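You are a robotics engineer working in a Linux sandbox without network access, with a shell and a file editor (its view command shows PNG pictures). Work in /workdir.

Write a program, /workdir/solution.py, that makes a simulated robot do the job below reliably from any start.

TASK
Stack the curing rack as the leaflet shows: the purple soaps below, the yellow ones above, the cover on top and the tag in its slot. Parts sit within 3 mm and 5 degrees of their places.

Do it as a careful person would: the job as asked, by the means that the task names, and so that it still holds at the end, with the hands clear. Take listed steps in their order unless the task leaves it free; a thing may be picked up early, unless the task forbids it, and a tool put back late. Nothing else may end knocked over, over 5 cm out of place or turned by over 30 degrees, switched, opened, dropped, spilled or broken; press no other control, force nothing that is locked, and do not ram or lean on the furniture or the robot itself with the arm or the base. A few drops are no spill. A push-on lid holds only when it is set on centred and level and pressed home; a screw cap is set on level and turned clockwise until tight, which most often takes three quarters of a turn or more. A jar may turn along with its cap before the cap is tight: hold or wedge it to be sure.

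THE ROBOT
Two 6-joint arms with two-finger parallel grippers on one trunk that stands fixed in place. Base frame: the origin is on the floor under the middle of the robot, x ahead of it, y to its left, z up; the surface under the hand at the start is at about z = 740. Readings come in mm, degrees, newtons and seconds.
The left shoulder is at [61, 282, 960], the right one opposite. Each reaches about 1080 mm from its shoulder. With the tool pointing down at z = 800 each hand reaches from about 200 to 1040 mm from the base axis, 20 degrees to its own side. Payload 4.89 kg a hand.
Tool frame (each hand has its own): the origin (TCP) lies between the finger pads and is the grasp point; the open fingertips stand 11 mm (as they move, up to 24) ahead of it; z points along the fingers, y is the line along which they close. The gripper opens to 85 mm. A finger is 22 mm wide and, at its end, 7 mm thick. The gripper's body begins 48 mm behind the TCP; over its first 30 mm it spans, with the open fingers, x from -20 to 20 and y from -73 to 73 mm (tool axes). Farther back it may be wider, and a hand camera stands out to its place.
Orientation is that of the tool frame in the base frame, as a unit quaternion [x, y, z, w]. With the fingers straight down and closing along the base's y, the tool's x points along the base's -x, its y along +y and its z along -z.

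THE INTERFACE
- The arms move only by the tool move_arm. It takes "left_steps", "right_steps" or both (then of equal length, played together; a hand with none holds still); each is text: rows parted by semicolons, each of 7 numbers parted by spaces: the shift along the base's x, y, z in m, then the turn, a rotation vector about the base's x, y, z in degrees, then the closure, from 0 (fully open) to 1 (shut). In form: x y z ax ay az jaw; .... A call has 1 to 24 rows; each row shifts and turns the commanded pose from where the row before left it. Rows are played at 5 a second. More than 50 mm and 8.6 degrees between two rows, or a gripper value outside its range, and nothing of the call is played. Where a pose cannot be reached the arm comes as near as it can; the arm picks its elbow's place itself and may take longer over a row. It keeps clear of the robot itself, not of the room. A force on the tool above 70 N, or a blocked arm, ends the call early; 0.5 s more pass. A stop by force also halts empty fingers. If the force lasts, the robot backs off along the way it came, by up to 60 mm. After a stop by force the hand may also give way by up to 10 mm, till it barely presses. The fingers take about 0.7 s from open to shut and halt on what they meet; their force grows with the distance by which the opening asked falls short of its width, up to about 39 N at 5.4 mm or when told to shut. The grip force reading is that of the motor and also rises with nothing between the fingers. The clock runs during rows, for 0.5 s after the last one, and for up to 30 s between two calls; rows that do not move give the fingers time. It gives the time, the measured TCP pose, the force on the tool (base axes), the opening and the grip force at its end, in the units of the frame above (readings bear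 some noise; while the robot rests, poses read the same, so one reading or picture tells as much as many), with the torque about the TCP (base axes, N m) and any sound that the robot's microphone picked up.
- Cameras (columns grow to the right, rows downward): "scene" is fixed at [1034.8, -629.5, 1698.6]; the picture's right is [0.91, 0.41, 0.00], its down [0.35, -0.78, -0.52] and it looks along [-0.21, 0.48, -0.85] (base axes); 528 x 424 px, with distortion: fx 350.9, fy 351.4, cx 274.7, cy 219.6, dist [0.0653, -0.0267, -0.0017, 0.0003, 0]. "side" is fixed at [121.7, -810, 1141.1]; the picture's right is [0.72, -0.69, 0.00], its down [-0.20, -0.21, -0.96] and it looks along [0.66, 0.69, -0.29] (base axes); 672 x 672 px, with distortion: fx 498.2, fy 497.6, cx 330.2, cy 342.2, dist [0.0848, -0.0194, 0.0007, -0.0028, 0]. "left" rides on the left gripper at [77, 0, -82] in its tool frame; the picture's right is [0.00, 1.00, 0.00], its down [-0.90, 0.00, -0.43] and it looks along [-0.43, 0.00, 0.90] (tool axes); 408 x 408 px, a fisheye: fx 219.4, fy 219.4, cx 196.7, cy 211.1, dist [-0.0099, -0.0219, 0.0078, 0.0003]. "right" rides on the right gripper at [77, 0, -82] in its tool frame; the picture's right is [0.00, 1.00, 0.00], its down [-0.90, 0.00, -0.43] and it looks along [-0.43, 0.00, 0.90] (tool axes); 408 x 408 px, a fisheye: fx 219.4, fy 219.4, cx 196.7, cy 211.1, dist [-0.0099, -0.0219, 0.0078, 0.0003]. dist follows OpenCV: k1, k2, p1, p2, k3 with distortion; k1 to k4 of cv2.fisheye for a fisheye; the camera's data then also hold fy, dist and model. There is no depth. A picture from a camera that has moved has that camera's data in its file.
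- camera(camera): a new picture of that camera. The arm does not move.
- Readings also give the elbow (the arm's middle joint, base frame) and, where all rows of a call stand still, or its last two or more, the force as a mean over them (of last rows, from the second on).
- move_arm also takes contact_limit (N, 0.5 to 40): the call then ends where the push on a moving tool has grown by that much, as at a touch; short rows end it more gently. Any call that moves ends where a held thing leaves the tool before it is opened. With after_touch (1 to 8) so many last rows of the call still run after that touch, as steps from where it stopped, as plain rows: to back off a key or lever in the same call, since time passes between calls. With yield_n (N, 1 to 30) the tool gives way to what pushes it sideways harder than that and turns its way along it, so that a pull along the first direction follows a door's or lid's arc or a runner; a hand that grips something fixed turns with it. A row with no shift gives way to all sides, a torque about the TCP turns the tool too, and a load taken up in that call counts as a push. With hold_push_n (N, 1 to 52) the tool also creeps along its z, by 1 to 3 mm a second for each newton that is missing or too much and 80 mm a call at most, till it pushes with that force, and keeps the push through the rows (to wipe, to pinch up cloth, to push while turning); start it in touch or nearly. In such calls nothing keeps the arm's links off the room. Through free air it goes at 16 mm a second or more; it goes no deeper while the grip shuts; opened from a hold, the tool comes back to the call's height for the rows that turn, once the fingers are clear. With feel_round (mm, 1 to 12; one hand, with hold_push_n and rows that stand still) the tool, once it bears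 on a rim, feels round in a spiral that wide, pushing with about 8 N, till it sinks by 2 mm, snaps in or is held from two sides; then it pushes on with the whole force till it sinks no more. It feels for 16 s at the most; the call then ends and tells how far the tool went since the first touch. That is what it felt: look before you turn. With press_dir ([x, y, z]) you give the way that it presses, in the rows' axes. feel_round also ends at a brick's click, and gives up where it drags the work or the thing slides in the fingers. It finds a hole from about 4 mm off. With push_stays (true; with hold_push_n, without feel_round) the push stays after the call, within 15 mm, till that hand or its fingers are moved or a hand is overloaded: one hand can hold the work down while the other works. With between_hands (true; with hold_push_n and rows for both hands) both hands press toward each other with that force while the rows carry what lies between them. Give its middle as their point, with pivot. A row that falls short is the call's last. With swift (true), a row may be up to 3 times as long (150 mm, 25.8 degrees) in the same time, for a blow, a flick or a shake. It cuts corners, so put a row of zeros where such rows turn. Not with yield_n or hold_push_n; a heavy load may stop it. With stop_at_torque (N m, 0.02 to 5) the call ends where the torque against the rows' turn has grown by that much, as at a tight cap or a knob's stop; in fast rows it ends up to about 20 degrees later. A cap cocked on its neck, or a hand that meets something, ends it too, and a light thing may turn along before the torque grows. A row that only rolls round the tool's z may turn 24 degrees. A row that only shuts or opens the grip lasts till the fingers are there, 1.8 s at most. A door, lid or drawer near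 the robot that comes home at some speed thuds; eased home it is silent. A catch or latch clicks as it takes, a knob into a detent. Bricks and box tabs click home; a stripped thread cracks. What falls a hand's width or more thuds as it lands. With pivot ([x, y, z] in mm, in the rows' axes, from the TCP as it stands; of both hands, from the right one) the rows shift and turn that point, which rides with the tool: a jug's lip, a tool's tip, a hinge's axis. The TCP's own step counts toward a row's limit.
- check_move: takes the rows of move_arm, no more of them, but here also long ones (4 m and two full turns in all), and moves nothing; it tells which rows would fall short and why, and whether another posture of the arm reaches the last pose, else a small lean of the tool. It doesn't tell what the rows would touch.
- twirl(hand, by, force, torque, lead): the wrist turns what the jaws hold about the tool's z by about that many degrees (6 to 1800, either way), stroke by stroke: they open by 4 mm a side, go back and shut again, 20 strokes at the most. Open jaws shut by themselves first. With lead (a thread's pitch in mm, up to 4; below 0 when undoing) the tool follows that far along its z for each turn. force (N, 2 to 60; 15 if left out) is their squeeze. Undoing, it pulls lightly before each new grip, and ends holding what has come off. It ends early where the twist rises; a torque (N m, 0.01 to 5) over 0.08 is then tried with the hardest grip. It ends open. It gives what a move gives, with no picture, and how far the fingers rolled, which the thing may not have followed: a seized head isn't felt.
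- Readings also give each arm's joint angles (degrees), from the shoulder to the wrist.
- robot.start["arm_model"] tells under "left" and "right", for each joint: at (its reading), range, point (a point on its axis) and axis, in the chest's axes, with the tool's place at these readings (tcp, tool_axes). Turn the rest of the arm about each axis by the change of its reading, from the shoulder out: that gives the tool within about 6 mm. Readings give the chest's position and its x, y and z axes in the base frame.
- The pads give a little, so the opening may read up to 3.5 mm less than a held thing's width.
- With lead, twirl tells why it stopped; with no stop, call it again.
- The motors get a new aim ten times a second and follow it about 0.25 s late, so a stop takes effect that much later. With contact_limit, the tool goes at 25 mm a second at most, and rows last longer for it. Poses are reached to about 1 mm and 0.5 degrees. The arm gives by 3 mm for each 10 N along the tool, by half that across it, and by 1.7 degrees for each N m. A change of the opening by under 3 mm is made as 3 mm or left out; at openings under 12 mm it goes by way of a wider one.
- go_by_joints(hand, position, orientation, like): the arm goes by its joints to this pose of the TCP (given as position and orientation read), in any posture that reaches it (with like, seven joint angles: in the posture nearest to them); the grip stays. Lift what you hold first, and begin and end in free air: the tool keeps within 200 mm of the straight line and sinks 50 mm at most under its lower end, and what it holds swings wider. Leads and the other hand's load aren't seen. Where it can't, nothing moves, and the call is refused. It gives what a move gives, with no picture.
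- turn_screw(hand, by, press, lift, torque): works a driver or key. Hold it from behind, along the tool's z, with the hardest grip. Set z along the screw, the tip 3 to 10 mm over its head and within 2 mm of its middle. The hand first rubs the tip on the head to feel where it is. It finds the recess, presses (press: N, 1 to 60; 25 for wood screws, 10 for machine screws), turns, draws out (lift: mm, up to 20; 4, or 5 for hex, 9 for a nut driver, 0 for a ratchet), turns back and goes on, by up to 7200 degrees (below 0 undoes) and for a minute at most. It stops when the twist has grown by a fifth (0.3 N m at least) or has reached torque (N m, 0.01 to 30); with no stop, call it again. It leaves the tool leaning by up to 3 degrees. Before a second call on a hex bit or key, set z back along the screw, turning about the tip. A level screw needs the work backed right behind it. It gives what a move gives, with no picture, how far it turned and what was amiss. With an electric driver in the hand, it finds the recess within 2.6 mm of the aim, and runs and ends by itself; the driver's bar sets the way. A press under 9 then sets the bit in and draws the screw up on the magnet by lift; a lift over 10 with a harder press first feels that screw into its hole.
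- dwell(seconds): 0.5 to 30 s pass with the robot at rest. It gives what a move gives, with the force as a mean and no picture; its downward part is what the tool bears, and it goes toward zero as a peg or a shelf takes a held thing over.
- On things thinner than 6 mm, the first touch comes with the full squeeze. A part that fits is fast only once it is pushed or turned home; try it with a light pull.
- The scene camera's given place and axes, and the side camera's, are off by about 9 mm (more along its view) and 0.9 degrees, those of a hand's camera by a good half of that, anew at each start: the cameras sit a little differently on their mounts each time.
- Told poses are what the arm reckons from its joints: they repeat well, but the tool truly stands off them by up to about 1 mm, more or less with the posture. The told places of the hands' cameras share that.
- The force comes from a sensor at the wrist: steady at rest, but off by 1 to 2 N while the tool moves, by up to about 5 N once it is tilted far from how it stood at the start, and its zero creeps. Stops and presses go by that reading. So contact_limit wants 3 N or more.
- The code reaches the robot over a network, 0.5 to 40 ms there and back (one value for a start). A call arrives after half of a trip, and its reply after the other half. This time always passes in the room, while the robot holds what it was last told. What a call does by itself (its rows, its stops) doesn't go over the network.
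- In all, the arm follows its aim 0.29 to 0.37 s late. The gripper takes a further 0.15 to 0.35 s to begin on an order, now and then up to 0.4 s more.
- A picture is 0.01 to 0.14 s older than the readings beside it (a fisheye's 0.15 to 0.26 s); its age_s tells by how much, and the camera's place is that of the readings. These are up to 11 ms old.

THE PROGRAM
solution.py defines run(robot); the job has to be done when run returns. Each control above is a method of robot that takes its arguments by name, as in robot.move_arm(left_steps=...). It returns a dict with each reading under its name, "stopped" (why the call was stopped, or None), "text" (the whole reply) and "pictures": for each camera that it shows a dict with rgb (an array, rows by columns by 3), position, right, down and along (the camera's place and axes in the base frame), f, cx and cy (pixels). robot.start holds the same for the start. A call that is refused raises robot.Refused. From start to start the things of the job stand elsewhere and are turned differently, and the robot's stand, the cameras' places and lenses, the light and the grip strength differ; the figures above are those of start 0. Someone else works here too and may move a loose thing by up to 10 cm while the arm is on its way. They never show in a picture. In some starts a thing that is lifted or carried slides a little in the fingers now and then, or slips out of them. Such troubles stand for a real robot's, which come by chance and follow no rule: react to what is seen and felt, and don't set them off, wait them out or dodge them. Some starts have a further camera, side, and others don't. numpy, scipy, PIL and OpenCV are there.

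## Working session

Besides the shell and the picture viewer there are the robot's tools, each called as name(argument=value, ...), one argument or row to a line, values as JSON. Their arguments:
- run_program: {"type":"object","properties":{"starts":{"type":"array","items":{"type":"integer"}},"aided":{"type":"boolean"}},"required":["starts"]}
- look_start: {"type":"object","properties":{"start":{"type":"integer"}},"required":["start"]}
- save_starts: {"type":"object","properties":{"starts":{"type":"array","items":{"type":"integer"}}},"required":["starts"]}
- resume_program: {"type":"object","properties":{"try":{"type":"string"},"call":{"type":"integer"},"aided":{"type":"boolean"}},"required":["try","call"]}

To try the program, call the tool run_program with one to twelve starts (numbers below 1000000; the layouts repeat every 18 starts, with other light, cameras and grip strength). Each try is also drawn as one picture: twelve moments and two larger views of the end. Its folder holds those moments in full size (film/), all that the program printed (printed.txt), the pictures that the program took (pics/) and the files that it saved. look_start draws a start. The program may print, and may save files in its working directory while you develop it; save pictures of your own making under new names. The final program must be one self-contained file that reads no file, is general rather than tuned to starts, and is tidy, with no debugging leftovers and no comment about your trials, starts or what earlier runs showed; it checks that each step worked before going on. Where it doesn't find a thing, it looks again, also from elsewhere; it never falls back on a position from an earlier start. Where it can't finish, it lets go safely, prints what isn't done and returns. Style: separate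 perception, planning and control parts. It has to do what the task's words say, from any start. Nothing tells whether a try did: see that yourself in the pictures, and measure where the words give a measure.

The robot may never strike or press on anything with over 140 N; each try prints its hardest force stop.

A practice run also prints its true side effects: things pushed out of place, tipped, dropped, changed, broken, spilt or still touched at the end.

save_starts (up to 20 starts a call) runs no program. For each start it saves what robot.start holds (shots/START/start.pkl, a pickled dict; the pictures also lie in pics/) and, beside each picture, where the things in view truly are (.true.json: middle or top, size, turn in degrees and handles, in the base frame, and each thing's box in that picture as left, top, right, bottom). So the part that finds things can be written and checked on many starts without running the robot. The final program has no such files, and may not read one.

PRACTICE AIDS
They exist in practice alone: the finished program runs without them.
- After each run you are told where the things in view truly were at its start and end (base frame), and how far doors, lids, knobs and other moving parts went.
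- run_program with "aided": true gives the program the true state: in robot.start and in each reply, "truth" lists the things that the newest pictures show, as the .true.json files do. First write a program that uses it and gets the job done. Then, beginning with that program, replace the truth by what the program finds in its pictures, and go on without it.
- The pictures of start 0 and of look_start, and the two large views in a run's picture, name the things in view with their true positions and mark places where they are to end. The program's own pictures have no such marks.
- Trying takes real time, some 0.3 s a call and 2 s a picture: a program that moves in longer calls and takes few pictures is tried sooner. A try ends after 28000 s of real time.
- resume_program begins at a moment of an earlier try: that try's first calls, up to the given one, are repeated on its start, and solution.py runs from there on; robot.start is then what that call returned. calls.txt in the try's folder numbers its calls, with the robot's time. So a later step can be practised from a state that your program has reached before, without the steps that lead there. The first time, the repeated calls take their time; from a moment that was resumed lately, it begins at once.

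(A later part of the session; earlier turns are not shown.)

```bash
cd /workdir; cat src/00_head.py src/10_geometry.py src/20_models.py
```

```text
"""Stacks the soap curing rack: tag, purple soaps, posts, tray, yellow soaps, posts, cover.

The file has five parts: geometry, models, perception, planning and control.
Lengths are in mm and angles in degrees; poses are 4 x 4 matrices in the robot's base frame.
"""
import contextlib
import copy
import functools
import itertools
from collections import namedtuple

import cv2
import numpy as np
from scipy.optimize import least_squares
from scipy.spatial.transform import Rotation

HANDS = ("left", "right")
X, Y, Z = np.eye(3)


class Trouble(Exception):
    """A step did not work."""


# ======================================================================================
# Geometry
# ======================================================================================

def turn(vector):
    """The rotation matrix of a rotation vector in degrees."""
    return cv2.Rodrigues(np.radians(np.asarray(vector, float)))[0]


def turn_of(rotation):
    """The rotation vector, in degrees, of a rotation matrix."""
    return Rotation.from_matrix(rotation).as_rotvec(degrees=True)


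def frame(position=(0, 0, 0), rotation=np.eye(3)):
    pose = np.eye(4)
    pose[:3, :3], pose[:3, 3] = rotation, position
    return pose


def inverse(pose):
    return frame(-pose[:3, :3].T @ pose[:3, 3], pose[:3, :3].T)


def apply(pose, points):
    return np.asarray(points, float) @ pose[:3, :3].T + pose[:3, 3]


def moved(pose, shift=(0, 0, 0), spin=(0, 0, 0)):
    """The pose shifted, and turned about its own origin, along the base's axes."""
    return frame(pose[:3, 3] + shift, turn(spin) @ pose[:3, :3])


def difference(pose, goal):
    """The shift and the turn that take a pose to a goal."""
    return goal[:3, 3] - pose[:3, 3], turn_of(goal[:3, :3] @ pose[:3, :3].T)


def between(start, end, share):
    shift, spin = difference(start, end)
    return moved(start, share * shift, share * spin)


def norm(vector):
    return np.linalg.norm(vector, axis=-1)


def unit(vector):
    vector = np.asarray(vector, float)
    return vector / np.maximum(norm(vector), 1e-12)[..., None]


def cross(a, b):
    """The cross product of two single vectors."""
    return np.array([a[1] * b[2] - a[2] * b[1], a[2] * b[0] - a[0] * b[2], a[0] * b[1] - a[1] * b[0]])


def heading(vector):
    return np.degrees(np.arctan2(vector[1], vector[0]))


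def tool_axes(closing, pointing):
    """The orientation of a tool that closes along one direction and points along another."""
    return np.column_stack([cross(closing, pointing), closing, pointing])


class Boxes:
    """Oriented boxes: their middles (n, 3), axes (n, 3, 3) and half sizes (n, 3)."""

    def __init__(self, middle, axes, half):
        self.middle, self.axes, self.half = middle, axes, half

    @classmethod
    def spanning(cls, spans):
        """Axis-aligned boxes from rows of x0, x1, y0, y1, z0, z1."""
        spans = np.array(spans, float).reshape(-1, 3, 2)
        return cls(spans.mean(2), np.tile(np.eye(3), (len(spans), 1, 1)), np.ptp(spans, axis=2) / 2)

    @classmethod
    def bar(cls, start, end, across, half_across, half_other):
        """One box from a point to another; `across` is square to that line."""
        start, end = np.asarray(start, float), np.asarray(end, float)
        axes = tool_axes(np.asarray(across, float), unit(end - start))
        return cls((start + end)[None] / 2, axes[None],
                   np.array([[half_other, half_across, norm(end - start) / 2]]))

    @classmethod
    def join(cls, many):
        many = list(many) or [cls.spanning([])]
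        return cls(*(np.concatenate([getattr(b, key) for b in many]) for key in ("middle", "axes", "half")))

    def __getitem__(self, which):
        return Boxes(self.middle[which], self.axes[which], self.half[which])

    def at(self, pose):
        return Boxes(apply(pose, self.middle), pose[:3, :3] @ self.axes, self.half)

    def grown(self, by):
        return Boxes(self.middle, self.axes, self.half + by)

    def corners(self):
        signs = np.array(list(itertools.product((-1, 1), repeat=3)))
        local = signs * self.half[:, None]
        return (self.middle[:, None] + np.einsum("nij,nkj->nki", self.axes, local)).reshape(-1, 3)

    def gap(self, other, enough=40.0):
        """The least separation from other boxes, up to `enough`; below zero where they overlap."""
        reach, other_reach = (np.einsum("nij,nj->ni", np.abs(b.axes), b.half) for b in (self, other))
        apart = np.abs(self.middle[:, None] - other.middle) - reach[:, None] - other_reach
        i, j = np.nonzero(apart.max(2) < enough)
        if not len(i):
            return enough
        a, b = self.axes[i].transpose(0, 2, 1), other.axes[j].transpose(0, 2, 1)
        crossed = np.cross(a[:, :, None], b[:, None]).reshape(-1, 9, 3)
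        ways = np.concatenate([a, b, unit(crossed) * (norm(crossed) > 1e-3)[..., None]], 1)
        spans = sum((np.abs(ways @ axes.transpose(0, 2, 1)) * half[:, None]).sum(2)
                    for axes, half in ((a, self.half[i]), (b, other.half[j])))
        gaps = np.abs(ways @ (other.middle[j] - self.middle[i])[..., None])[..., 0] - spans
        return min(enough, np.where(spans > 0, gaps, -np.inf).max(1).min())

    def cast(self, origin, rays, round_):
        """Distance, box and normal of the first hit of each ray; `round_` boxes are rods along z."""
        depth, which, normal = np.full(len(rays), np.inf), np.full(len(rays), -1), np.zeros((len(rays), 3))
        offset = self.middle - origin
        along = rays @ offset.T
        radius = norm(self.half)
        r, b = np.nonzero(((offset ** 2).sum(1) - along ** 2 < radius ** 2) & (along > -radius))
        if not len(r):
            return depth, which, normal
        start = -np.einsum("nji,nj->ni", self.axes, offset)[b]
        way = np.einsum("nji,nj->ni", self.axes[b], rays[r])
        way[np.abs(way) < 1e-9] = 1e-9
        centre, extent = -start / way, self.half[b] / np.abs(way)
        rod = round_[b]
        flat = (way[rod, :2] ** 2).sum(1)
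        nearest = -(start[rod, :2] * way[rod, :2]).sum(1) / flat
        inside = self.half[b][rod, 0] ** 2 - ((start[rod, :2] + nearest[:, None] * way[rod, :2]) ** 2).sum(1)
        centre[rod, :2] = nearest[:, None]
        extent[rod, :2] = np.where(inside > 0, np.sqrt(np.abs(inside) / flat), -1.0)[:, None]
        enter, face = (centre - extent).max(1), (centre - extent).argmax(1)
        hits = np.nonzero((enter < (centre + extent).min(1)) & (enter > 0))[0]
        hits = hits[np.argsort(-enter[hits])]
        local = -np.eye(3)[face[hits]] * np.sign(way[hits])
        side = rod[hits] & (face[hits] < 2)
        local[side] = unit((start[hits] + enter[hits, None] * way[hits])[side] * (1, 1, 0))
        depth[r[hits]], which[r[hits]] = enter[hits], b[hits]
        normal[r[hits]] = np.einsum("nij,nj->ni", self.axes[b[hits]], local)
        return depth, which, normal


# ======================================================================================
# Models: the parts of the kit, the gripper and the arm
# ======================================================================================

RED, TEAL, PURPLE, YELLOW, GREEN, WOOD, CLOTH, DARK = range(8)

BENCH_HEIGHT = 740.0
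MAT_THICKNESS = 9.0
MAT_HALF = (170.0, 430.0)
HOLES = [(x, y) for x in (54.0, -54.0) for y in (118.0, -118.0)]
BAYS = (-72.3, -24.1, 24.1, 72.3)
DECK_THICKNESS, BAY_DEPTH = 24.0, 12.0
SLOT_X, SLOT_FLOOR, SLOT_DEPTH = -60.2, 16.0, 14.0
POST_BODY, PIN_LENGTH = 70.0, 11.0
HALF_TURNS = [frame(rotation=turn(180 * axis)) for axis in (X, Y, Z)]


def span(x, y, z):
    """The span of a box; a single number stands for that much to either side."""
    return [edge for side in (x, y, z) for edge in (sorted(side) if np.ndim(side) else (-side, side))]


class Shape:
    """How a kind of part is made, which poses of it look alike, and how it can rest."""

    def __init__(self, name, pieces, hull, alike=(), stances=(np.eye(3),), rounding=0.0):
        self.name, self.rounding = name, rounding
        self.boxes = Boxes.spanning([piece[1] for piece in pieces])
        self.colours = np.array([piece[0] for piece in pieces])
        self.round = np.array([len(piece) > 2 for piece in pieces])
        self.hull = Boxes.spanning(hull)
        self.alike = [np.eye(4), *alike]
        self.stances = [frame(-apply(frame(rotation=r), self.hull.corners())[:, 2].min() * Z, r)
                        for r in stances]
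        self.size = np.ptp(self.hull.corners(), axis=0)
        self.edges = self._edges()
        self.key = self.colours.min()
        self.inside, self.beside = self._marks()

    def _marks(self):
        """Points just inside the pieces of the part's tell-tale colour, and points just beside them."""
        boxes, rods = self.boxes[self.colours == self.key], self.round[self.colours == self.key]
        corners = boxes.grown(9).corners()
        points = np.random.default_rng(0).uniform(corners.min(0), corners.max(0), (20000, 3))
        offsets = np.abs(points[:, None] - boxes.middle)
        offsets[:, rods, 0] = norm(offsets[:, rods, :2])
        outside = (offsets - boxes.half).max(2).min(1)
        return points[(outside > -6) & (outside < -0.5)][:200], points[(outside > 3.5) & (outside < 9)][:200]

    def _edges(self):
        """Points on the edges, each with the edge's direction: an array (n, 2, 3)."""
        found = []
        step = 2.0 if self.size.max() < 100 else 4.0
        for middle, half, is_rod in zip(self.boxes.middle, self.boxes.half, self.round):
            if is_rod:
                for angle in np.radians(np.arange(0, 360, 15)):
                    out = np.array([np.cos(angle), np.sin(angle), 0.0])
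                    found += [(middle + half[0] * out + end * half[2] * Z, np.cross(Z, out))
                              for end in ((1, -1) if half[2] > 1 else (1,))]
                continue
            for axis, first, second in itertools.product(range(3), (-1, 1), (-1, 1)):
                count = int((2 * half[axis] - 2) / step)
                for along in (np.arange(count) - (count - 1) / 2) * step / half[axis]:
                    found.append((middle + half * np.roll((along, first, second), axis), np.eye(3)[axis]))
        return np.array(found)

    def outline(self, eye):
        """The edges, and the sides of the rods, as seen from a point in the part's own frame."""
        found = [self.edges]
        for middle, half in zip(self.boxes.middle[self.round], self.boxes.half[self.round]):
            towards = (eye - middle) * (1, 1, 0)
            if half[2] > 1 and norm(towards) > half[0]:
                heights = np.arange(1.5 - half[2], half[2] - 1, 2.0)[:, None] * Z
                for side in (-1, 1):
                    out = turn(side * np.degrees(np.arccos(half[0] / norm(towards))) * Z) @ unit(towards)
                    points = middle + half[0] * out + heights
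                    found.append(np.stack([points, np.tile(Z, (len(points), 1))], 1))
        return np.concatenate(found)

    def rounded(self, outline, eye):
        """Where the points of an outline appear, for a single block whose edges are rounded."""
        points = outline[:, 0]
        if not self.rounding:
            return points
        outward = np.sign(points) * (1 - outline[:, 1])
        facing = outward * (eye - points)
        crease = (facing >= 0).all(1, keepdims=True)
        weights = np.where(crease, 1.0, np.abs(facing).sum(1, keepdims=True) - np.abs(facing))
        return points + self.rounding * (unit(outward * weights) - outward)


def end_bars(foot):
    top = foot + DECK_THICKNESS
    bars = [(WOOD, span(67, (106 * s, 130 * s), (foot, top))) for s in (-1, 1)]
    return bars + [(DARK, span((x - 5.5, x + 5.5), (y - 5.5, y + 5.5), (top - 0.1, top + 0.02)), "rod")
                   for x, y in HOLES]


def deck(foot):
    """The pieces and the hull of a frame with four bays, its underside at that height."""
    pieces, hull = end_bars(foot), []
    for s in (-1, 1):
        pieces += [(WOOD, span((43.5 * s, 51.5 * s), 106, (foot, foot + 21))),
                   (WOOD, span((26 * s, 43.5 * s), 106, (foot, foot + BAY_DEPTH)))]
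        pieces += [(RED, span((26 * s, 43.5 * s), (y - 9.5, y + 9.5), (foot + BAY_DEPTH, foot + 20)))
                   for y in 48.2 * np.arange(-2, 3)]
        hull += [span(67, (106 * s, 130 * s), (0, foot + DECK_THICKNESS)),
                 span((26 * s, 51.5 * s), 106, (foot, foot + 21))]
    return pieces, hull


def base_shape():
    pieces, hull = deck(10)
    pieces += [(RED, span(67, (106 * s, 130 * s), (0, 10))) for s in (-1, 1)]
    pieces += [(RED, span(x, 44.8, (10, 30))) for x in ((-68.8, SLOT_X - 2.5), (SLOT_X + 2.5, -51.5))]
    pieces += [(RED, span((SLOT_X - 2.5, SLOT_X + 2.5), (38.2 * s, 44.8 * s), (10, 30))) for s in (-1, 1)]
    pieces += [(DARK, span((SLOT_X - 2.5, SLOT_X + 2.5), 38.2, (10, SLOT_FLOOR)))]
    return Shape("base", pieces, hull + [span((-69, -51), 45, (10, 30))])


def cover_shape():
    handle = span(9, 39.5, (26, 49.5))
    pieces = end_bars(0) + [(WOOD, span((54 * s, 67 * s), 106, (10, 24))) for s in (-1, 1)]
    pieces += [(CLOTH, span(54, 106, (22.5, 23.5))), (RED, span(9.5, 106.5, (23.5, 26))), (RED, handle)]
    return Shape("cover", pieces, [span(67, 130, (0, 26)), handle], HALF_TURNS[2:])


def soap_shape(name, colour):
    return Shape(name, [(colour, span(40, 13, 29))], [span(40, 13, 29)], HALF_TURNS,
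                 [np.eye(3), turn(90 * X), turn(90 * Y)], rounding=2.5)


def post_shape():
    end = POST_BODY / 2
    body = span(10, 10, end)
    pins = [span(5, 5, (end * s, (end + PIN_LENGTH) * s)) for s in (-1, 1)]
    seen = [body] + [span(5, 5, (end * s, (end + PIN_LENGTH - 2) * s)) for s in (-1, 1)]
    return Shape("post", [(RED, piece, "rod") for piece in seen], [body] + pins, HALF_TURNS[:1],
                 [np.eye(3), turn(90 * Y)])


def plain_shape(name, colour, box, *more):
    return Shape(name, [(colour, box)], [box], *more)


BASE = base_shape()
TRAY = Shape("tray", *deck(0), HALF_TURNS[2:])
COVER = cover_shape()
POST = post_shape()
PURPLE_SOAP, YELLOW_SOAP = soap_shape("purple soap", PURPLE), soap_shape("yellow soap", YELLOW)
TAG = plain_shape("tag", TEAL, span(1, 37.5, 20), (), [np.eye(3), turn(90 * Y)])
MAT = plain_shape("mat", GREEN, span(*MAT_HALF, (-MAT_THICKNESS, 0)))
TAG_HOLDER = plain_shape("tag holder", WOOD, span(6, 42, (-20, -10)))
POST_HOLDER = Shape("post holder", [(WOOD, span(13, 13, (-46, -36)), "rod")], [span(13, 13, (-46, -36))])
HOLDERS, HOLDER_DEPTH = {POST: POST_HOLDER, TAG: TAG_HOLDER}, 11.0
DECKS, SOAPS = (BASE, TRAY, COVER), (PURPLE_SOAP, YELLOW_SOAP)
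KIT = {BASE: 1, TRAY: 1, COVER: 1, PURPLE_SOAP: 4, YELLOW_SOAP: 4, POST: 8, TAG: 1}


# The furniture, against the mat: the bench, the shelves at its left end, the board above its back,
# and the room in which the leaflet stands.
BENCH_TOP = Boxes.spanning([span((-212, 700), 625, (-60, -MAT_THICKNESS))])
FURNITURE = Boxes.spanning([span((-600, 800), (640, 1000), (-750, 1500)), span((290, 800), 900, (570, 700))])
LEAFLET = Boxes.spanning([span((0, 200), 290, (0, 300))]).at(frame((215, 0, -MAT_THICKNESS), turn(22 * Y)))

Seat = namedtuple("Seat", "name shape deck place depth")


def level(name, deck_shape, foot, soap, lid):
    """The steps that fill one deck: four soaps, four posts and the deck that goes onto them."""
    top = foot + DECK_THICKNESS
    return [[Seat(f"{soap.name} {n + 1}", soap, deck_shape, (0, y, foot + BAY_DEPTH + soap.size[2] / 2), BAY_DEPTH)
             for n, y in enumerate(BAYS)],
            [Seat(f"{name} post {n + 1}", POST, deck_shape, (x, y, top + POST_BODY / 2), PIN_LENGTH)
             for n, (x, y) in enumerate(HOLES)],
            [Seat(lid.name, lid, deck_shape, (0, 0, top + POST_BODY), PIN_LENGTH)]]


STEPS = [[Seat("tag", TAG, BASE, (SLOT_X, 0, SLOT_FLOOR + TAG.size[2] / 2), SLOT_DEPTH)],
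         *level("lower", BASE, 10, PURPLE_SOAP, TRAY), *level("upper", TRAY, 0, YELLOW_SOAP, COVER)]


class Part:
    """One thing on the bench, where it is believed to be."""

    def __init__(self, shape, pose):
        self.shape, self.pose = shape, pose

    @property
    def position(self):
        return self.pose[:3, 3]

    @property
    def top(self):
        return self.hull().corners()[:, 2].max()

    def hull(self):
        return self.shape.hull.at(self.pose)


class Bench:
    """What is believed to be on the bench: the mat, the kit's parts and the stands they came in."""

    def __init__(self, mat_pose):
        self.mat = Part(MAT, mat_pose)
        self.parts, self.stands = [], []
        self.seated = {}

    def all(self, shape):
        return [part for part in self.parts if part.shape is shape]

    @property
    def base(self):
        return next(iter(self.all(BASE)), None)

    def loose(self, *shapes):
        """The parts of these kinds, or of any kind, that don't belong to the rack yet."""
        rack = self.rack()
        return [part for part in self.parts if part.shape in (shapes or KIT) and part not in rack]

    def lacking(self):
        """How many parts of each kind have not been found."""
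        return {shape: count - len(self.all(shape)) for shape, count in KIT.items() if len(self.all(shape)) < count}

    def waiting(self):
        """The empty seats of the first step that isn't done."""
        empty = ([seat for seat in seats if seat not in self.seated] for seats in STEPS)
        return next((seats for seats in empty if seats), [])

    def open_seats(self):
        """The filled seats that nothing has been stacked over."""
        return [seat for seat in self.seated if self.deck_of(seat) is self.top_deck()]

    def deck_of(self, seat):
        return self.all(seat.deck)[0]

    def place_of(self, seat):
        return self.deck_of(seat).pose @ frame(seat.place)

    def rack(self):
        """The base and all that has been put onto it."""
        return self.all(BASE) + list(self.seated.values())

    def top_deck(self):
        return max((part for part in self.rack() if part.shape in DECKS), key=lambda part: part.position[2])

    def forget(self, part):
        self.parts.remove(part)
        self.seated = {seat: other for seat, other in self.seated.items() if other is not part}

    def clutter(self):
        """The loose parts that lie on a deck or lean over it."""
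        def over(part, deck_):
            column = Boxes.spanning([span(51, 128, (12, 150))]).at(deck_.pose)
            return part is not deck_ and part.hull().gap(column, 1.0) < -1.0

        decks = [part for part in self.parts if part.shape in DECKS]
        return [part for part in self.loose() if any(over(part, deck_) for deck_ in decks)]

    def safe_height(self):
        """A height above all that someone could have pushed into the way."""
        return max([self.mat.position[2] + 50] + [part.top for part in self.loose(*DECKS, *SOAPS)]) + 12

    def shift(self, part, pose):
        """Corrects a part's pose; the whole rack goes with one of its decks."""
        together = self.rack() if part.shape in DECKS and part in self.rack() else [part]
        change = frame(pose[:3, 3], turn(difference(part.pose, pose)[1])) @ frame(-part.position)
        for member in together:
            member.pose = change @ member.pose

    def things(self, without=()):
        return [part for part in self.parts + self.stands if part not in without]

    def obstacles(self, without=()):
        """Boxes round everything that a hand must not touch; the mat and the bench come first."""
        fixed = Boxes.join([self.mat.shape.hull.grown((4, 4, 0)), BENCH_TOP, FURNITURE, LEAFLET])
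        return Boxes.join([fixed.at(self.mat.pose), *(part.hull() for part in self.things(without))])


FULL_OPENING = 85.3


def fingertip(opening):
    """How far the fingertips stand ahead of the TCP; they swing forward as they close."""
    return np.sqrt(57.5 ** 2 - (opening / 2 - 5.65) ** 2) - 33.0


@functools.lru_cache(maxsize=None)
def fingers(opening):
    """The fingers and their links, in the tool frame; the two pads come first."""
    half, tip = opening / 2, fingertip(opening)
    pads = [span(11, (half * s, (half + 7.5) * s), (tip - 38, tip)) for s in (-1, 1)]
    joints = [span(13.5, ((half + 1) * s, (half + out) * s), (tip - back, tip - front))
              for s in (-1, 1) for out, front, back in ((15, 30, 50), (31, 42, 58))]
    links = []
    for s in (-1, 1):
        knuckle, elbow = (0, (half + 7.5) * s, tip - 44.5), (0, (half + 25.5) * s, tip - 51)
        crank = (0, (62.3 - (42.65 - half) ** 2 / 330) * s, -80 + (42.65 - half) * 0.5)
        links += [Boxes.bar((0, 13.2 * s, -77.5), knuckle, X, 19.5, 6.5), Boxes.bar(crank, elbow, X, 19.5, 8),
                  Boxes.bar((0, 30 * s, -83.5), crank, X, 14, 10)]
    return Boxes.join([Boxes.spanning(pads + joints), *links])


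PALM = Boxes.spanning([span(20, 42, (-85, -63)), span(38, 42, (-150, -78))])
COLLAR = Boxes.join(Boxes.spanning([span(55, 23, (-185, -83))]).at(frame(rotation=turn(45 * n * Z))) for n in range(4))
CAMERA_ON_TOOL = frame((77, 0, -82), turn(-25.4 * Y) @ turn(90 * Z))
HAND_CAMERA = Boxes.join([Boxes.spanning([span(24, 24, (-28, 4))]).at(CAMERA_ON_TOOL),
                          Boxes.spanning([span((38, 90), 14, (-135, -100))])])


@functools.lru_cache(maxsize=None)
def gripper(*openings):
    """The room that the hand takes at these openings, with a margin round its body and its camera."""
    return Boxes.join([*map(fingers, openings), PALM.grown(3), COLLAR.grown(1.5), HAND_CAMERA.grown(4)])


POINTING_DOWN = np.diag([-1.0, 1.0, -1.0])
Posture = namedtuple("Posture", "wrist angles ease joints")


class Kinematics:
    """One arm, elbow up. Its wrist angles are pitch, lean and roll against the arm's own plane."""

    LEAST_BEND, MOST_BEND = 12.0, 146.0
    LOWEST_ANGLES, HIGHEST_ANGLES = (-55.0, -62.0, -162.0), (95.0, 62.0, 162.0)

    def __init__(self, model, chest):
        points, axes = apply(chest, model["point"]), np.array(model["axis"]) @ chest[:3, :3].T
        tcp, pointing = apply(chest, model["tcp"]), chest[:3, :3] @ np.array(model["tool_axes"])[:, 2]
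        across = axes[1]
        self.shoulder = points[0]
        self.upper_arm = norm(np.cross(points[3] - points[1], across))
        self.forearm = norm(np.cross(points[4] - points[3], across))
        self.tool_length = (tcp - points[5]) @ pointing
        wrist = tcp - self.tool_length * pointing
        self.offset = (wrist - self.shoulder) @ across
        self.wrist_length = norm(np.cross(wrist - points[4], across))

    def _plane(self, wrist):
        """The turn of the arm's plane about the vertical, for a place of the wrist."""
        out = wrist - self.shoulder
        return turn((heading(out) - np.degrees(np.arcsin(np.clip(self.offset / norm(out[:2]), -1, 1)))) * Z)

    def posture(self, tool):
        """The arm's posture for a pose of the tool; its ease is how far it stays from its limits."""
        wrist = tool[:3, 3] - self.tool_length * tool[:3, 2]
        plane = self._plane(wrist)
        own = plane.T @ tool[:3, :3] @ POINTING_DOWN
        angles = np.degrees([-np.arctan2(own[0, 2], own[2, 2]), -np.arcsin(np.clip(own[1, 2], -1, 1)),
                             np.arctan2(own[1, 0], own[1, 1])])
        across, outward = plane[:, 1], unit(plane @ (own[2, 2], 0, -own[0, 2]))
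        knuckle = wrist - self.wrist_length * outward
        end = knuckle - self.offset * across
        reach = norm(end - self.shoulder)
        cosine = (reach ** 2 - self.upper_arm ** 2 - self.forearm ** 2) / (2 * self.upper_arm * self.forearm)
        bend = np.degrees(np.arccos(np.clip(cosine, -1, 1)))
        rise = np.degrees(np.arcsin(np.clip(self.forearm * np.sin(np.radians(bend)) / reach, -1, 1)))
        elbow = self.shoulder + self.upper_arm * turn(-rise * across) @ unit(end - self.shoulder)
        ease = min(0.55 * (bend - self.LEAST_BEND), self.MOST_BEND - bend,
                   *(angles - self.LOWEST_ANGLES), *(self.HIGHEST_ANGLES - angles))
        return Posture(wrist, angles, ease, (elbow, end, knuckle, across, outward))

    def links(self, tool, posture):
        """Boxes round the arm's links."""
        elbow, end, knuckle, across, outward = posture.joints
        inward = np.sign(self.offset) * across
        bars = [(tool[:3, 3] - 150 * tool[:3, 2], posture.wrist - 62 * tool[:3, 2], outward, 44, 44),
                (knuckle - 62 * outward, posture.wrist, across, 44, 44),
                (end - 55 * inward, knuckle, outward, 46, 46),
                (elbow, end, across, 55, 50),
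                (self.shoulder + 138 * inward, elbow + 138 * inward, across, 70, 60)]
        return Boxes.join(Boxes.bar(*bar) for bar in bars)

    def body(self, tool, opening=FULL_OPENING):
        """Boxes round the arm and its hand, with the berth that the other arm has to give them."""
        return Boxes.join([self.links(tool, self.posture(tool)), gripper(round(opening)).at(tool)]).grown(15)

    def tool(self, wrist, angles, height):
        """The pose of the tool with the wrist over a place and the TCP at a height."""
        pitch, lean, roll = angles
        axes = self._plane(wrist) @ turn(-pitch * Y) @ turn(lean * X) @ turn(roll * Z) @ POINTING_DOWN
        return frame((*(wrist + self.tool_length * axes[:, 2])[:2], height), axes)
```

```bash
cd /workdir; cat src/30_perception.py | head -300
```

```text
# ======================================================================================
# Perception: pictures in, poses of parts out
# ======================================================================================

def ramp(values, low, high):
    return np.clip((values - low) / (high - low), 0, 1)


def sample(image, pixels):
    """The image's values between its pixels, zero outside of it."""
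    flat = np.asarray(pixels, np.float32).reshape(-1, 2)
    padded = np.concatenate([flat, np.zeros((-len(flat) % 1024 + 1024, 2), np.float32)])
    values = cv2.remap(image, padded.reshape(-1, 1024, 2), None, cv2.INTER_LINEAR)
    return values.reshape(len(padded), -1)[:len(flat)].reshape(pixels.shape[:-1] + image.shape[2:])


def colour_maps(rgb):
    """How much each pixel looks like each of the kit's colours; the mat gives the white balance."""
    smooth = cv2.GaussianBlur(rgb, (0, 0), 0.6)
    logs = np.log(smooth + 4)
    red, blue, bright = logs[..., 0] - logs[..., 1], logs[..., 2] - logs[..., 1], smooth.max(2)
    mat = (np.abs(red + 0.24) < 0.13) & (np.abs(blue + 0.1) < 0.17) & (bright > 45)
    level = 110.0
    if mat.sum() > 2000:
        red, blue = red - 0.22 - np.median(red[mat]), blue - 0.10 - np.median(blue[mat])
        level = np.median(bright[mat])
    lit, warm = ramp(bright, 0.15 * level, 0.3 * level), ramp(red, -0.12, -0.04)
    maps = np.empty((GREEN + 1,) + red.shape, np.float32)
    maps[RED] = lit * ramp(red + 0.3 * blue, 0.16, 0.26)
    teal = lit * ramp(-red, 0.29, 0.39) * ramp(blue, -0.35, -0.2)
    maps[TEAL] = cv2.morphologyEx(teal, cv2.MORPH_CLOSE, np.ones((9, 9)))
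    maps[PURPLE] = lit * warm * ramp(blue, -0.02, 0.1) * ramp(bright, 0.35 * level, 0.55 * level)
    maps[YELLOW] = lit * warm * ramp(-blue - 2.2 * red, 0.12, 0.35) * ramp(-blue, 0.18, 0.3)
    maps[GREEN] = lit * (1 - warm) * ramp(blue, -0.35, -0.25) * (1 - maps[TEAL])
    return maps


class Mount:
    """How a camera truly sits against where it is told to be."""

    def __init__(self):
        self.error = np.zeros(6)
        self.calibrated = False

    def pose(self, error=None):
        error = self.error if error is None else error
        return frame(error[:3], turn(error[3:]))


class View:
    """One picture. For a hand's camera it also knows where the hand's own fingers hide things."""

    FIELD = np.radians(59.0)

    def __init__(self, picture, mount, tool=None, opening=FULL_OPENING):
        axes = np.column_stack([picture["right"], picture["down"], picture["along"]])
        self.told = frame(picture["position"], Rotation.from_matrix(axes).as_matrix())
        self.mount, self.tool = mount, tool
        self.focal = np.array([picture["f"], picture.get("fy", picture["f"])], float)
        self.centre = np.array([picture["cx"], picture["cy"]], float)
        self.fisheye = picture.get("model") == "fisheye"
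        self.lens = np.concatenate([np.ravel(picture.get("dist", [])), np.zeros(5)])[:5]
        rgb = np.asarray(picture["rgb"], np.float32)
        self.colours = colour_maps(rgb)
        self.tones = cv2.GaussianBlur(np.sqrt(rgb + 10), (0, 0), 0.7)
        self.own = Boxes.join([] if tool is None else [fingers(round(opening)).at(tool), PALM.at(tool)])

    @property
    def pose(self):
        return self.told @ self.mount.pose()

    @property
    def eye(self):
        return self.pose[:3, 3]

    def project(self, points, pose=None):
        """The pixels of points; far outside the picture for those that are out of view."""
        pose = self.pose if pose is None else pose
        local = (points - pose[:3, 3]) @ pose[:3, :3]
        off_axis = np.maximum(norm(local[..., :2]), 1e-9)
        angle = np.arctan2(off_axis, local[..., 2])
        k = self.lens
        if self.fisheye:
            s = angle ** 2
            radius = angle * (1 + s * (k[0] + s * (k[1] + s * (k[2] + s * k[3]))))
        else:
            s = np.tan(np.minimum(angle, 0.9)) ** 2
            radius = np.where(angle < 0.9, np.sqrt(s) * (1 + s * (k[0] + s * (k[1] + s * k[4]))), 10.0)
        return self.centre + self.focal * local[..., :2] * (radius / off_axis)[..., None]

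    def covers(self, points, margin=2.0):
        """Which points lie in the picture and are not behind the hand's own fingers."""
        pixels, rays = self.project(points), unit(points - self.eye)
        size = np.array(self.tones.shape[1::-1])
        inside = (pixels > 3).all(1) & (pixels < size - 4).all(1) & (rays @ self.pose[:3, 2] > np.cos(self.FIELD))
        hidden = self.own.grown(margin).cast(self.eye, rays, np.zeros(len(self.own.half), bool))[0]
        return inside & (hidden > norm(points - self.eye))

    def open_area(self):
        """A mask of the pixels that show the room and not the hand."""
        height, width = self.tones.shape[:2]
        mask = np.ones((height, width), np.float32)
        if self.tool is not None:
            pixels = np.stack(np.meshgrid(np.arange(width), np.arange(height)), -1)
            mask[norm((pixels - self.centre) / self.focal) > self.FIELD - 0.03] = 0
            weights = np.linspace(0, 1, 5)[:, None, None, None]
            for corners in self.own.grown(3.0).corners().reshape(-1, 8, 3):
                points = (corners[:, None] * weights + corners * (1 - weights)).reshape(-1, 3)
                cv2.fillConvexPoly(mask, cv2.convexHull(self.project(points).astype(np.int32)), 0)
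        return mask


class Scene:
    """Parts gathered for casting rays at them."""

    def __init__(self, parts):
        self.boxes = Boxes.join(part.shape.boxes.at(part.pose) for part in parts)
        self.round = np.concatenate([part.shape.round for part in parts])
        self.colours = np.concatenate([part.shape.colours for part in parts] + [[-1]])

    def cast(self, eye, points):
        """Depth, colour and normal of what is first met on the way to each point."""
        depth, which, normal = self.boxes.cast(eye, unit(points - eye), self.round)
        return np.minimum(depth, 1e4), self.colours[which], normal


def visible_edges(part, view, others):
    """The points of a part's edges that a view should show, the ways across them in the picture,
    and whether the part's tell-tale colour begins there (1), ends there (-1) or neither (0)."""
    eye = view.eye
    outline = part.shape.outline(apply(inverse(part.pose), eye))
    outline = outline[view.covers(apply(part.pose, outline[:, 0]))]
    points, tangents = apply(part.pose, outline[:, 0]), outline[:, 1] @ part.pose[:3, :3].T
    distance = norm(points - eye)
    sideways = np.cross(tangents, unit(points - eye))
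    aside = unit(sideways) * (0.7 * distance / view.focal[0])[:, None]
    scene = Scene([part] + [other for other in others if other is not part])
    one, other = scene.cast(eye, points + aside), scene.cast(eye, points - aside)
    differs = (one[1] != other[1]) | ((one[2] * other[2]).sum(1) < 0.9) | (np.abs(one[0] - other[0]) > 12)
    keep = differs & (scene.cast(eye, points)[0] > distance - 0.8) & (norm(sideways) > 0.25)
    pixels = view.project(points)
    across = unit(view.project(points + 0.1 * tangents) - pixels)[:, ::-1] * (1, -1)
    across *= np.sign((across * (view.project(points + aside) - pixels)).sum(1))[:, None]
    begins = (one[1] == part.shape.key).astype(int) - (other[1] == part.shape.key)
    return part.shape.rounded(outline[keep], apply(inverse(part.pose), eye)), across[keep], begins[keep]


class Trace:
    """The contrast that a view shows along lines across the expected edges of a part.

    Neighbouring lines err alike, so all of a view's lines together count as WORTH at the most.
    """

    STEP = 0.5
    WORTH = 40

    def __init__(self, part, view, others, reach):
        self.part, self.view = part, view
        self.local, self.across, begins = visible_edges(part, view, others)
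        self.pixels = view.project(apply(part.pose, self.local))
        self.slack = np.maximum(0.8, 0.5 * view.focal[0] / norm(apply(part.pose, self.local) - view.eye))
        self.worth = np.full(len(self.local), self.WORTH / max(len(self.local), 100))
        self.offsets = np.arange(-reach - 0.5, reach + 0.6, self.STEP)
        steps = np.arange(-reach - 1.5, reach + 1.6, self.STEP)
        lines = self.pixels[:, None] + steps[:, None] * self.across[:, None]
        along = self.across[:, None, ::-1] * (1, -1)
        tones = sum(sample(view.tones, lines + shift * along) for shift in (-1, 0, 1)) / 3
        self.contrast = norm(tones[:, 4:] - tones[:, :-4])
        lines, colour = lines[:, 2:-2], view.colours[part.shape.key]
        step = sample(colour, lines + 2 * self.across[:, None]) - sample(colour, lines - 2 * self.across[:, None])
        self.support = np.where(begins[:, None] != 0, 0.2 + 0.8 * ramp(begins[:, None] * step, 0.05, 0.4), 1.0)

    def offsets_for(self, pose, camera=None):
        """How far the edges would lie from where they were expected, for other poses."""
        return ((self.view.project(apply(pose, self.local), camera) - self.pixels) * self.across).sum(1)

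    def peaks(self, reach):
        """The offset of the likeliest edge on each line, and a weight: zero where there is none."""
        before, at, after = self.contrast[:, :-2], self.contrast[:, 1:-1], self.contrast[:, 2:]
        offsets = self.offsets[1:-1]
        merit = self.support[:, 1:-1] * at * (at >= before) * (at > after) * np.exp(-(offsets / reach) ** 2)
        rows, best = np.arange(len(at)), merit.argmax(1)
        before, at, after = before[rows, best], at[rows, best], after[rows, best]
        fine = 0.5 * self.STEP * (before - after) / np.minimum(before + after - 2 * at, -1e-6)
        weight = ramp(at, 0.25, 1.2) * self.support[rows, best + 1] * (merit[rows, best] > 0)
        return offsets[best] + np.clip(fine, -0.5, 0.5), weight


Fit = namedtuple("Fit", "pose share count")


def varied(pose, change, axes):
    return moved(pose, axes @ change[:3], axes @ change[3:])


def align(part, views, others, spread, axes):
    """Searches within the spread for the pose whose edges meet the most contrast."""
    traces = [Trace(part, view, others, 14) for view in views]
    contrast = np.concatenate([trace.contrast for trace in traces])
    if len(contrast) < 10:
        return part.pose
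    merit = np.concatenate([trace.support for trace in traces]) * contrast / (contrast + 1.0)
    slopes = np.column_stack([np.concatenate([t.offsets_for(varied(part.pose, step, axes)) for t in traces])
                              for step in 0.1 * np.diag(spread)]) / 0.1
    rows = np.arange(len(merit))[::1 + len(merit) // 300]
    dice = np.random.default_rng(0)
    elite = np.zeros((1, 6))
    for width, blur in ((1.0, 3.0), (0.4, 2.0), (0.2, 1.0), (0.08, 0.5), (0.04, 0.5)):
        smooth = cv2.GaussianBlur(merit, (21, 1), blur)
        tries = np.concatenate([elite, elite[dice.integers(len(elite), size=900)] + width * dice.normal(size=(900, 6))])
        columns = np.rint((tries @ slopes[rows].T - traces[0].offsets[0]) / Trace.STEP).astype(int)
        scores = smooth[rows, np.clip(columns, 0, merit.shape[1] - 1)].mean(1) - 0.002 * (tries ** 2).sum(1)
        elite = tries[np.argsort(-scores)[:12]]
    return varied(part.pose, elite[0] * spread, axes)


def fit(part, views, others, spread, axes=np.eye(3), search=True):
    """Fits a part to the edges in views. `spread`: how far off it may be, along and about the axes."""
    spread = np.asarray(spread, float)
    trial = Part(part.shape, part.pose)
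    others = [other for other in others if other is not part]
    if search:
        trial.pose = align(trial, views, others, spread, axes)
    for reach in (2.5, 1.5, 1.2):
        traces = [Trace(trial, view, others, 3) for view in views]
        seen, weight = (np.concatenate(v) for v in zip(*(trace.peaks(reach) for trace in traces)))
        if len(seen) < 10:
            return Fit(part.pose, 0.0, len(seen))
        slopes = np.column_stack([np.concatenate([t.offsets_for(varied(trial.pose, step, axes)) for t in traces])
                                  for step in 0.01 * np.eye(6)]) / 0.01
        strayed = np.concatenate([axes.T @ v for v in difference(part.pose, trial.pose)])
        change, worth = np.zeros(6), np.concatenate([trace.worth for trace in traces])
        for _ in range(6):
            trust = worth * weight / (1 + ((slopes @ change - seen) / (0.35 * reach)) ** 2) ** 2
            change = np.linalg.solve(slopes.T * trust @ slopes + np.diag(spread ** -2),
                                     slopes.T @ (trust * seen) - strayed / spread ** 2)
        trial.pose = varied(trial.pose, change, axes)
    slack = np.concatenate([trace.slack for trace in traces])
    return Fit(trial.pose, np.mean((np.abs(slopes @ change - seen) < slack) & (weight > 0.1)), len(seen))


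def calibrate(mount, part, views):
    """Finds the mount's error and the pose of a part that lies level on the mat from views of it.

    Returns the share of the part's edges that the views then bear out.
    """
    level_ = frame((*part.position[:2], BENCH_HEIGHT + MAT_THICKNESS), turn(heading(part.pose[:3, 0]) * Z))
    spread, values = np.array([5, 5, 9, 0.5, 0.5, 0.5, 30, 30, 0.8, 0.15, 0.15, 5]), np.zeros(12)

    def misses(guess):
        camera, pose = mount.pose(guess[:6]), varied(level_, guess[6:], np.eye(3))
        return np.concatenate([trace.offsets_for(pose, trace.view.told @ camera) for trace in traces]) - seen

    mount.error, part.pose = values[:6], level_
    for doubt in ((6, 6, 8, 0.7, 0.7, 2), (3, 3, 3, 0.4, 0.4, 1), (1, 1, 1, 0.2, 0.2, 0.3)):
        traces = [Trace(Part(part.shape, fit(part, [view], [], doubt).pose), view, [], 3) for view in views]
        seen, weight = (np.concatenate(v) for v in zip(*(trace.peaks(1.5) for trace in traces)))
        worth = np.concatenate([trace.worth for trace in traces])
        for tolerance in (10.0, 5.0, 3.0, 2.0, 1.5, 1.5):
            miss = misses(values)
            slopes = np.column_stack([misses(values + step) - miss for step in 0.01 * np.eye(12)]) / 0.01
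            trust = worth * weight / (1 + (miss / tolerance) ** 2) ** 2
            values = values - np.linalg.solve(slopes.T * trust @ slopes + np.diag(spread ** -2),
                                              slopes.T @ (trust * miss) + values / spread ** 2)
        mount.error, part.pose = values[:6], varied(level_, values[6:], np.eye(3))
    return np.mean((np.abs(misses(values)) < 1.0) & (weight > 0.1))


def colour_shown(part, views, others):
    """How much of its colour the views show at the part's visible marks: those on it and those beside it."""
    shape, shown = part.shape, ([], [])
    alone, scene = Scene([part]), Scene([part] + [other for other in others if other is not part])
    for view in views:
        for marks, values in zip((shape.inside, shape.beside), shown):
            points = apply(part.pose, marks)
            points = points[view.covers(points)]
            depth, colour, _ = scene.cast(view.eye, points)
            expected = colour == shape.key
            if marks is shape.inside:
                expected &= depth > alone.cast(view.eye, points)[0] - 0.1
            else:
                expected = ~expected
            values.extend(sample(view.colours[shape.key], view.project(points[expected])))
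    return shown


def likeness(part, views, others):
    """How much more of its colour the views show on a part than beside it."""
    on, beside = colour_shown(part, views, others)
    return np.mean(on or [0]) - np.mean(beside or [0])


def gone(part, views, others):
    """Whether views that ought to show a part well show something else there."""
    on, beside = colour_shown(part, views, others)
    return len(on) >= 80 and np.mean(on) - np.mean(beside or [0]) < (0.05 if part.shape is TAG else 0.25)


class Volume:
```

```bash
cd /workdir; cat src/30_perception.py | tail -n +301
```

```text
    """The colours that views agree on, on a grid over the bench. Where one sees the mat, there is air."""

    def __init__(self, views, pose, half, heights, step, farthest):
        self.pose, self.heights, self.step = pose, np.asarray(heights, float), step
        self.xs, self.ys = (np.arange(-h, h, step) for h in half)
        self.colours = np.zeros((GREEN + 1, len(heights), len(self.xs), len(self.ys)), np.float32)
        self.seen = np.zeros_like(self.colours[0])
        grid = np.stack(np.meshgrid(self.xs, self.ys, [0.0], indexing="ij"), -1)[:, :, 0]
        for level_, height in enumerate(heights):
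            points, total, empty = apply(pose, grid + height * Z), 0.3, 0.0
            for view in views:
                pixels = view.project(points)
                weight = sample(view.open_area, pixels) * ramp(-norm(points - view.eye) / farthest, -1, -0.7)
                weight *= 0.4 if view.tool is None else 1.0
                total = total + weight
                shown = np.array([weight * sample(image, pixels) for image in view.colours])
                self.colours[:, level_] += shown
                empty = np.maximum(empty, shown[GREEN])
            self.colours[:, level_] /= total
            self.seen[level_] = 1 - 0.3 / total
            self.colours[[RED, PURPLE, YELLOW], level_] *= 1 - 0.8 * empty

    def matches(self, colour, inside, beside, yaws, count, apart):
        """The best places for a pattern of points, as (score, pose); none nearer to another than `apart`."""
        pad = int(norm(np.concatenate([inside, beside])[:, :2]).max() / self.step) + 2
        layers = np.pad(self.colours[colour], ((0, 0), (pad, pad), (pad, pad)))
        rows, columns = len(self.xs), len(self.ys)
        scores = np.zeros((len(yaws), rows, columns), np.float32)
        for score, yaw in zip(scores, yaws):
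            for points, sign in ((inside, 1), (beside, -1)):
                cells = np.rint(points @ turn(yaw * Z).T / self.step).astype(int) + pad
                levels = np.abs(points[:, 2:] - self.heights).argmin(1)
                total = np.zeros_like(score)
                for k, (i, j, _) in zip(levels, cells):
                    total += layers[k, i:i + rows, j:j + columns]
                score += sign * total / len(points)
        best, found = scores.max(0), []
        for _ in range(count):
            i, j = np.unravel_index(best.argmax(), best.shape)
            place = frame((self.xs[i], self.ys[j], 0), turn(yaws[scores[:, i, j].argmax()] * Z))
            found.append((best[i, j], self.pose @ place))
            best[np.hypot(self.xs[:, None] - self.xs[i], self.ys - self.ys[j]) < apart] = -1
        return found


def find_mat(views):
    """The pose of the mat's middle with its x away from the robot, or None where it isn't seen.

    It is the rectangle within reach that holds the most green and is seen to have none round it.
    """
    volume = Volume(views, frame((700, 0, BENCH_HEIGHT + MAT_THICKNESS)), (650, 1100), [0], 6.0, 4000)
    green = 2 * volume.colours[GREEN, 0] - volume.seen[0]
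    in_reach = np.hypot(volume.xs[:, None] + volume.pose[0, 3], volume.ys) < 1050
    offsets = volume.step * (np.indices((175, 175)).transpose(1, 2, 0) - 87)
    found = []
    for yaw in np.arange(-90, 90, 1.0):
        outside = (np.abs(offsets @ turn(yaw * Z)[:2, :2]) - MAT_HALF).max(2)
        on, beside = ramp(-outside, -3, 3), ramp(outside, -3, 3) * (outside < 50)
        pattern = (on / on.sum() - beside / beside.sum()).astype(np.float32)
        scores = in_reach * cv2.filter2D(green, -1, pattern, borderType=cv2.BORDER_CONSTANT)
        i, j = np.unravel_index(scores.argmax(), scores.shape)
        found.append((scores[i, j], volume.pose @ frame((volume.xs[i], volume.ys[j], 0), turn(yaw * Z))))
    score, pose = max(found, key=lambda match: match[0])
    if score < 0.3:
        return None
    return pose if pose[:2, 0] @ pose[:2, 3] > 0 else pose @ HALF_TURNS[2]


def proposals(shape, volume):
    """Poses in which a kind of part may be resting in a volume, the likeliest first."""
    found, above = [], 1e3 * Z
    for stance in shape.stances:
        scene = Scene([Part(shape, stance)])
        inside, beside = apply(stance, shape.inside), apply(stance, shape.beside)
        inside = inside[scene.cast(above, inside)[1] == shape.key]
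        depth, colour, _ = scene.cast(above, beside)
        beside = beside[((colour != shape.key) | (depth > norm(beside - above))) & (beside[:, 2] > 3)]
        whole = 360 if shape is BASE else 1 if shape is POST and stance[2, 2] > 0.9 else 180
        yaws = np.arange(0, whole, 4 if shape in DECKS else 10)
        found += [(score, pose @ stance)
                  for score, pose in volume.matches(shape.key, inside - 3 * Z, beside - 3 * Z, yaws, 30, 10)]
    found.sort(key=lambda match: -match[0])
    return [pose for score, pose in found if score > max(0.04, 0.35 * found[0][0])]


def nearest_views(part, views, count=6):
    showing = [view for view in views if view.covers(apply(part.pose, part.shape.inside[:40])).mean() > 0.4]
    return sorted(showing, key=lambda view: norm(view.eye - part.position))[:count]


class Sighting(namedtuple("Sighting", "shape pose edges colour count")):
    """A fitted pose, and how well the part's edges and its colour bear it out."""

    @property
    def merit(self):
        return self.edges + self.colour / 2

    @property
    def convincing(self):
        return self.merit > 0.85 or (self.edges > (0.3 if self.shape is TAG else 0.52) and self.colour > 0.2)

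    @property
    def plausible(self):
        """Whether it is good enough for a part that was expected just there."""
        return self.convincing or (self.edges > 0.3 and self.colour > 0.6)


def sight(part, views, others, spread, axes=np.eye(3)):
    """Fits a part to views, from where it is believed to be and by a wider search, and keeps the better."""
    if not views:
        return Sighting(part.shape, part.pose, 0.0, 0.0, 0)
    others = [other for other in others if other is not part]
    sightings = []
    for search_ in (False, True):
        pose, share, count = fit(part, views, others, spread, axes, search_)
        if part.shape is POST:
            pose = moved(part.pose, pose[:3, 3] - part.position, np.degrees(cross(part.pose[:3, 2], pose[:3, 2])))
        sightings.append(Sighting(part.shape, pose, share, likeness(Part(part.shape, pose), views, others), count))
    return max(sightings, key=lambda sighting: sighting.merit)


def resting_spread(shape):
    """How far a part may rest from a level pose that is roughly right."""
    tilt = 6.0 if shape in SOAPS else 1.5
    return (4, 4, 4, tilt, tilt, 3.0 if shape in DECKS else 6.0)


def search(shape, wanted, volume, views, known):
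    """Looks for so many parts of a kind that are not among the known ones."""
    def free(part, others, overlap):
        return part.hull().gap(Boxes.join(other.hull() for other in others), 1.0) > -overlap

    waiting, found = [Part(shape, pose) for pose in proposals(shape, volume)], []
    for _ in range(6):
        alike = [other for other in known + found if other.shape is shape]
        waiting = [part for part in waiting if free(part, alike, 8.0)]
        batch, waiting = waiting[:wanted + 2], waiting[wanted + 2:]
        sightings = []
        for part in batch:
            chosen = nearest_views(part, views)
            part.pose = sight(part, chosen, known + found, resting_spread(shape)).pose
            sightings.append(sight(part, chosen, known + found, resting_spread(shape)))
        for sighting in sorted((s for s in sightings if s.convincing), key=lambda s: -s.merit):
            part = Part(shape, sighting.pose)
            if len(found) < wanted and free(part, known + found, 3.0):
                found.append(part)
        if len(found) == wanted:
            break
    return found


def sight_at_rest(part, views, others, mat):
    """Fits a loose part; it is taken to lie level on the mat unless the views speak against that."""
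    views, others = nearest_views(part, views), [other for other in others if other is not part]
    free = sight(part, views, others, np.array(resting_spread(part.shape)) / 2)
    axis = free.pose[:3, np.abs(free.pose[2, :3]).argmax()]
    level_ = moved(free.pose, spin=np.degrees(cross(axis * np.sign(axis[2]), Z)))
    level_ = moved(level_, (mat.position[2] - part.shape.hull.at(level_).corners()[:, 2].min()) * Z)
    flat = sight(Part(part.shape, level_), views, others, (2, 2, 0.1, 0.02, 0.02, 2))
    return flat if flat.merit > free.merit - (0.2 if part.shape is TAG else 0.06) else free


def sight_in_hand(part, view, others):
    """Fits a held part, which can only slide and swing between the pads.

    One view tells little of small slides, so the part is taken to lie as believed unless it clearly doesn't.
    """
    axes, others = view.tool[:3, :3], [other for other in others if other is not part]
    _, share, count = fit(part, [view], others, (0.6, 1.0, 0.6, 0.4, 0.3, 0.4), axes, search=False)
    still = Sighting(part.shape, part.pose, share, likeness(part, [view], others), count)
    if still.edges > 0.78:
        return still
    slid, swung = (sight(part, [view], others, (5, 1.0, 5, 0.4, swing, 0.4), axes) for swing in (1.0, 6.0))
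    if part.shape is not POST and swung.edges > slid.edges + 0.05:
        slid = swung
    shift, spin = (axes.T @ change for change in difference(part.pose, slid.pose))
    slid = slid._replace(pose=moved(part.pose, axes @ (shift * (1, 0, 1)), axes @ (spin * (0, 1, 0))))
    corners = part.shape.hull.corners()
    stride = norm(view.project(apply(slid.pose, corners)) - view.project(apply(part.pose, corners))).max()
    return slid if slid.edges > max(0.45, still.edges + 0.22) and stride > 2.5 else still


def stands_of(parts):
    """The holders that upright posts and an upright tag come in."""
    return [Part(HOLDERS[part.shape], part.pose @ (np.eye(4) if part.pose[2, 2] > 0 else HALF_TURNS[0]))
            for part in parts if part.shape in HOLDERS and abs(part.pose[2, 2]) > 0.95]


def misfit(part, pose):
    """How far a part is from a pose, in mm and in degrees, whichever of its like sides is up."""
    if part.shape is POST:
        angle = np.degrees(np.arccos(min(1.0, abs(part.pose[:3, 2] @ pose[:3, 2]))))
    else:
        angle = min(norm(difference(part.pose, pose @ alike)[1]) for alike in part.shape.alike)
    return norm(part.position - pose[:3, 3]), angle


def astray(part, pose, doubt=0.0):
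    """Whether a pose, measured with so many mm of doubt, lies too far from the place where a part belongs."""
    distance, angle = misfit(part, pose)
    return distance > 2.8 + doubt or angle > 4.5


def volume_over(bench, views, floor=0.0):
    return Volume(views, bench.mat.pose @ frame((60, 0, floor)), (330, 620), np.arange(-6, 97, 6), 3.0, 650)


def follow_mat(bench, views):
    """Fits the mat to near views of it."""
    mat, pose = bench.mat, find_mat(views)
    mat.pose = mat.pose if pose is None else pose
    for spread in (12, 3):
        mat.pose = fit(mat, views[:12], [], (spread, spread, 1e-3, 1e-3, 1e-3, spread / 6)).pose


def follow_rack(bench, views):
    """Fits the rack by its top deck, and searches for it nearby if it has been moved."""
    deck = bench.top_deck()
    believed = deck.pose

    def fitted(pose):
        bench.shift(deck, min((pose @ alike for alike in deck.shape.alike),
                              key=lambda twin: norm(difference(believed, twin)[1])))
        for spread in (4, 1.5):
            seen = sight(deck, nearest_views(deck, views), bench.things(), (spread, spread, 0.5, 0.05, 0.05, spread / 2))
            bench.shift(deck, seen.pose)
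        return seen

    best = fitted(believed)
    if not best.convincing:
        volume = volume_over(bench, views, believed[2, 3] - bench.mat.position[2])
        near = [pose for pose in proposals(deck.shape, volume) if norm(pose[:3, 3] - believed[:3, 3]) < 200]
        best = max([best] + [fitted(pose) for pose in near[:6]], key=lambda seen: seen.merit)
    bench.shift(deck, best.pose if best.convincing else believed)


def review_seats(bench, views, seats):
    """Empties those of the seats whose parts the views clearly show astray or gone, and returns them."""
    emptied = []
    for seat in seats:
        part, others = bench.seated[seat], bench.things(without=[bench.seated[seat]])
        showing = nearest_views(part, views)
        if not showing:
            continue
        still = fit(part, showing, others, (0.8, 0.8, 0.5, 0.8, 0.8, 0.8), search=False)
        seen = sight(part, showing, others, (3, 3, 3, 3, 3, 3))
        if seen.convincing and seen.count > 100 and seen.edges > still.share + 0.2 and astray(part, seen.pose, 2.0):
            part.pose = seen.pose
            del bench.seated[seat]
        elif gone(part, showing, others) and still.share < 0.5:
            bench.forget(part)
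        emptied += [] if seat in bench.seated else [seat]
    return emptied


def take_stock(bench, views):
    """Brings what is believed into line with the views, and searches for the parts that are lacking."""
    if bench.base:
        follow_rack(bench, views)
        review_seats(bench, views, bench.open_seats())
    for part in bench.loose():
        seen = sight_at_rest(part, views, bench.things(), bench.mat)
        part.pose = seen.pose
        if not seen.convincing:
            bench.forget(part)
    lacking, new = bench.lacking(), []
    volume = volume_over(bench, views) if lacking else None
    for shape, count in lacking.items():
        found = search(shape, count, volume, views, bench.parts)
        bench.parts += found
        new += found
    for part in new:
        part.pose = sight_at_rest(part, views, bench.things() + stands_of(new), bench.mat).pose
    for tag in bench.loose(TAG):
        if tag.pose[:3, 0] @ bench.mat.pose[:3, 0] < 0:
            tag.pose = tag.pose @ HALF_TURNS[2]
    bench.stands += [stand for stand in stands_of(new)
                     if all(norm(stand.position - other.position) > 15 for other in bench.stands)]
```

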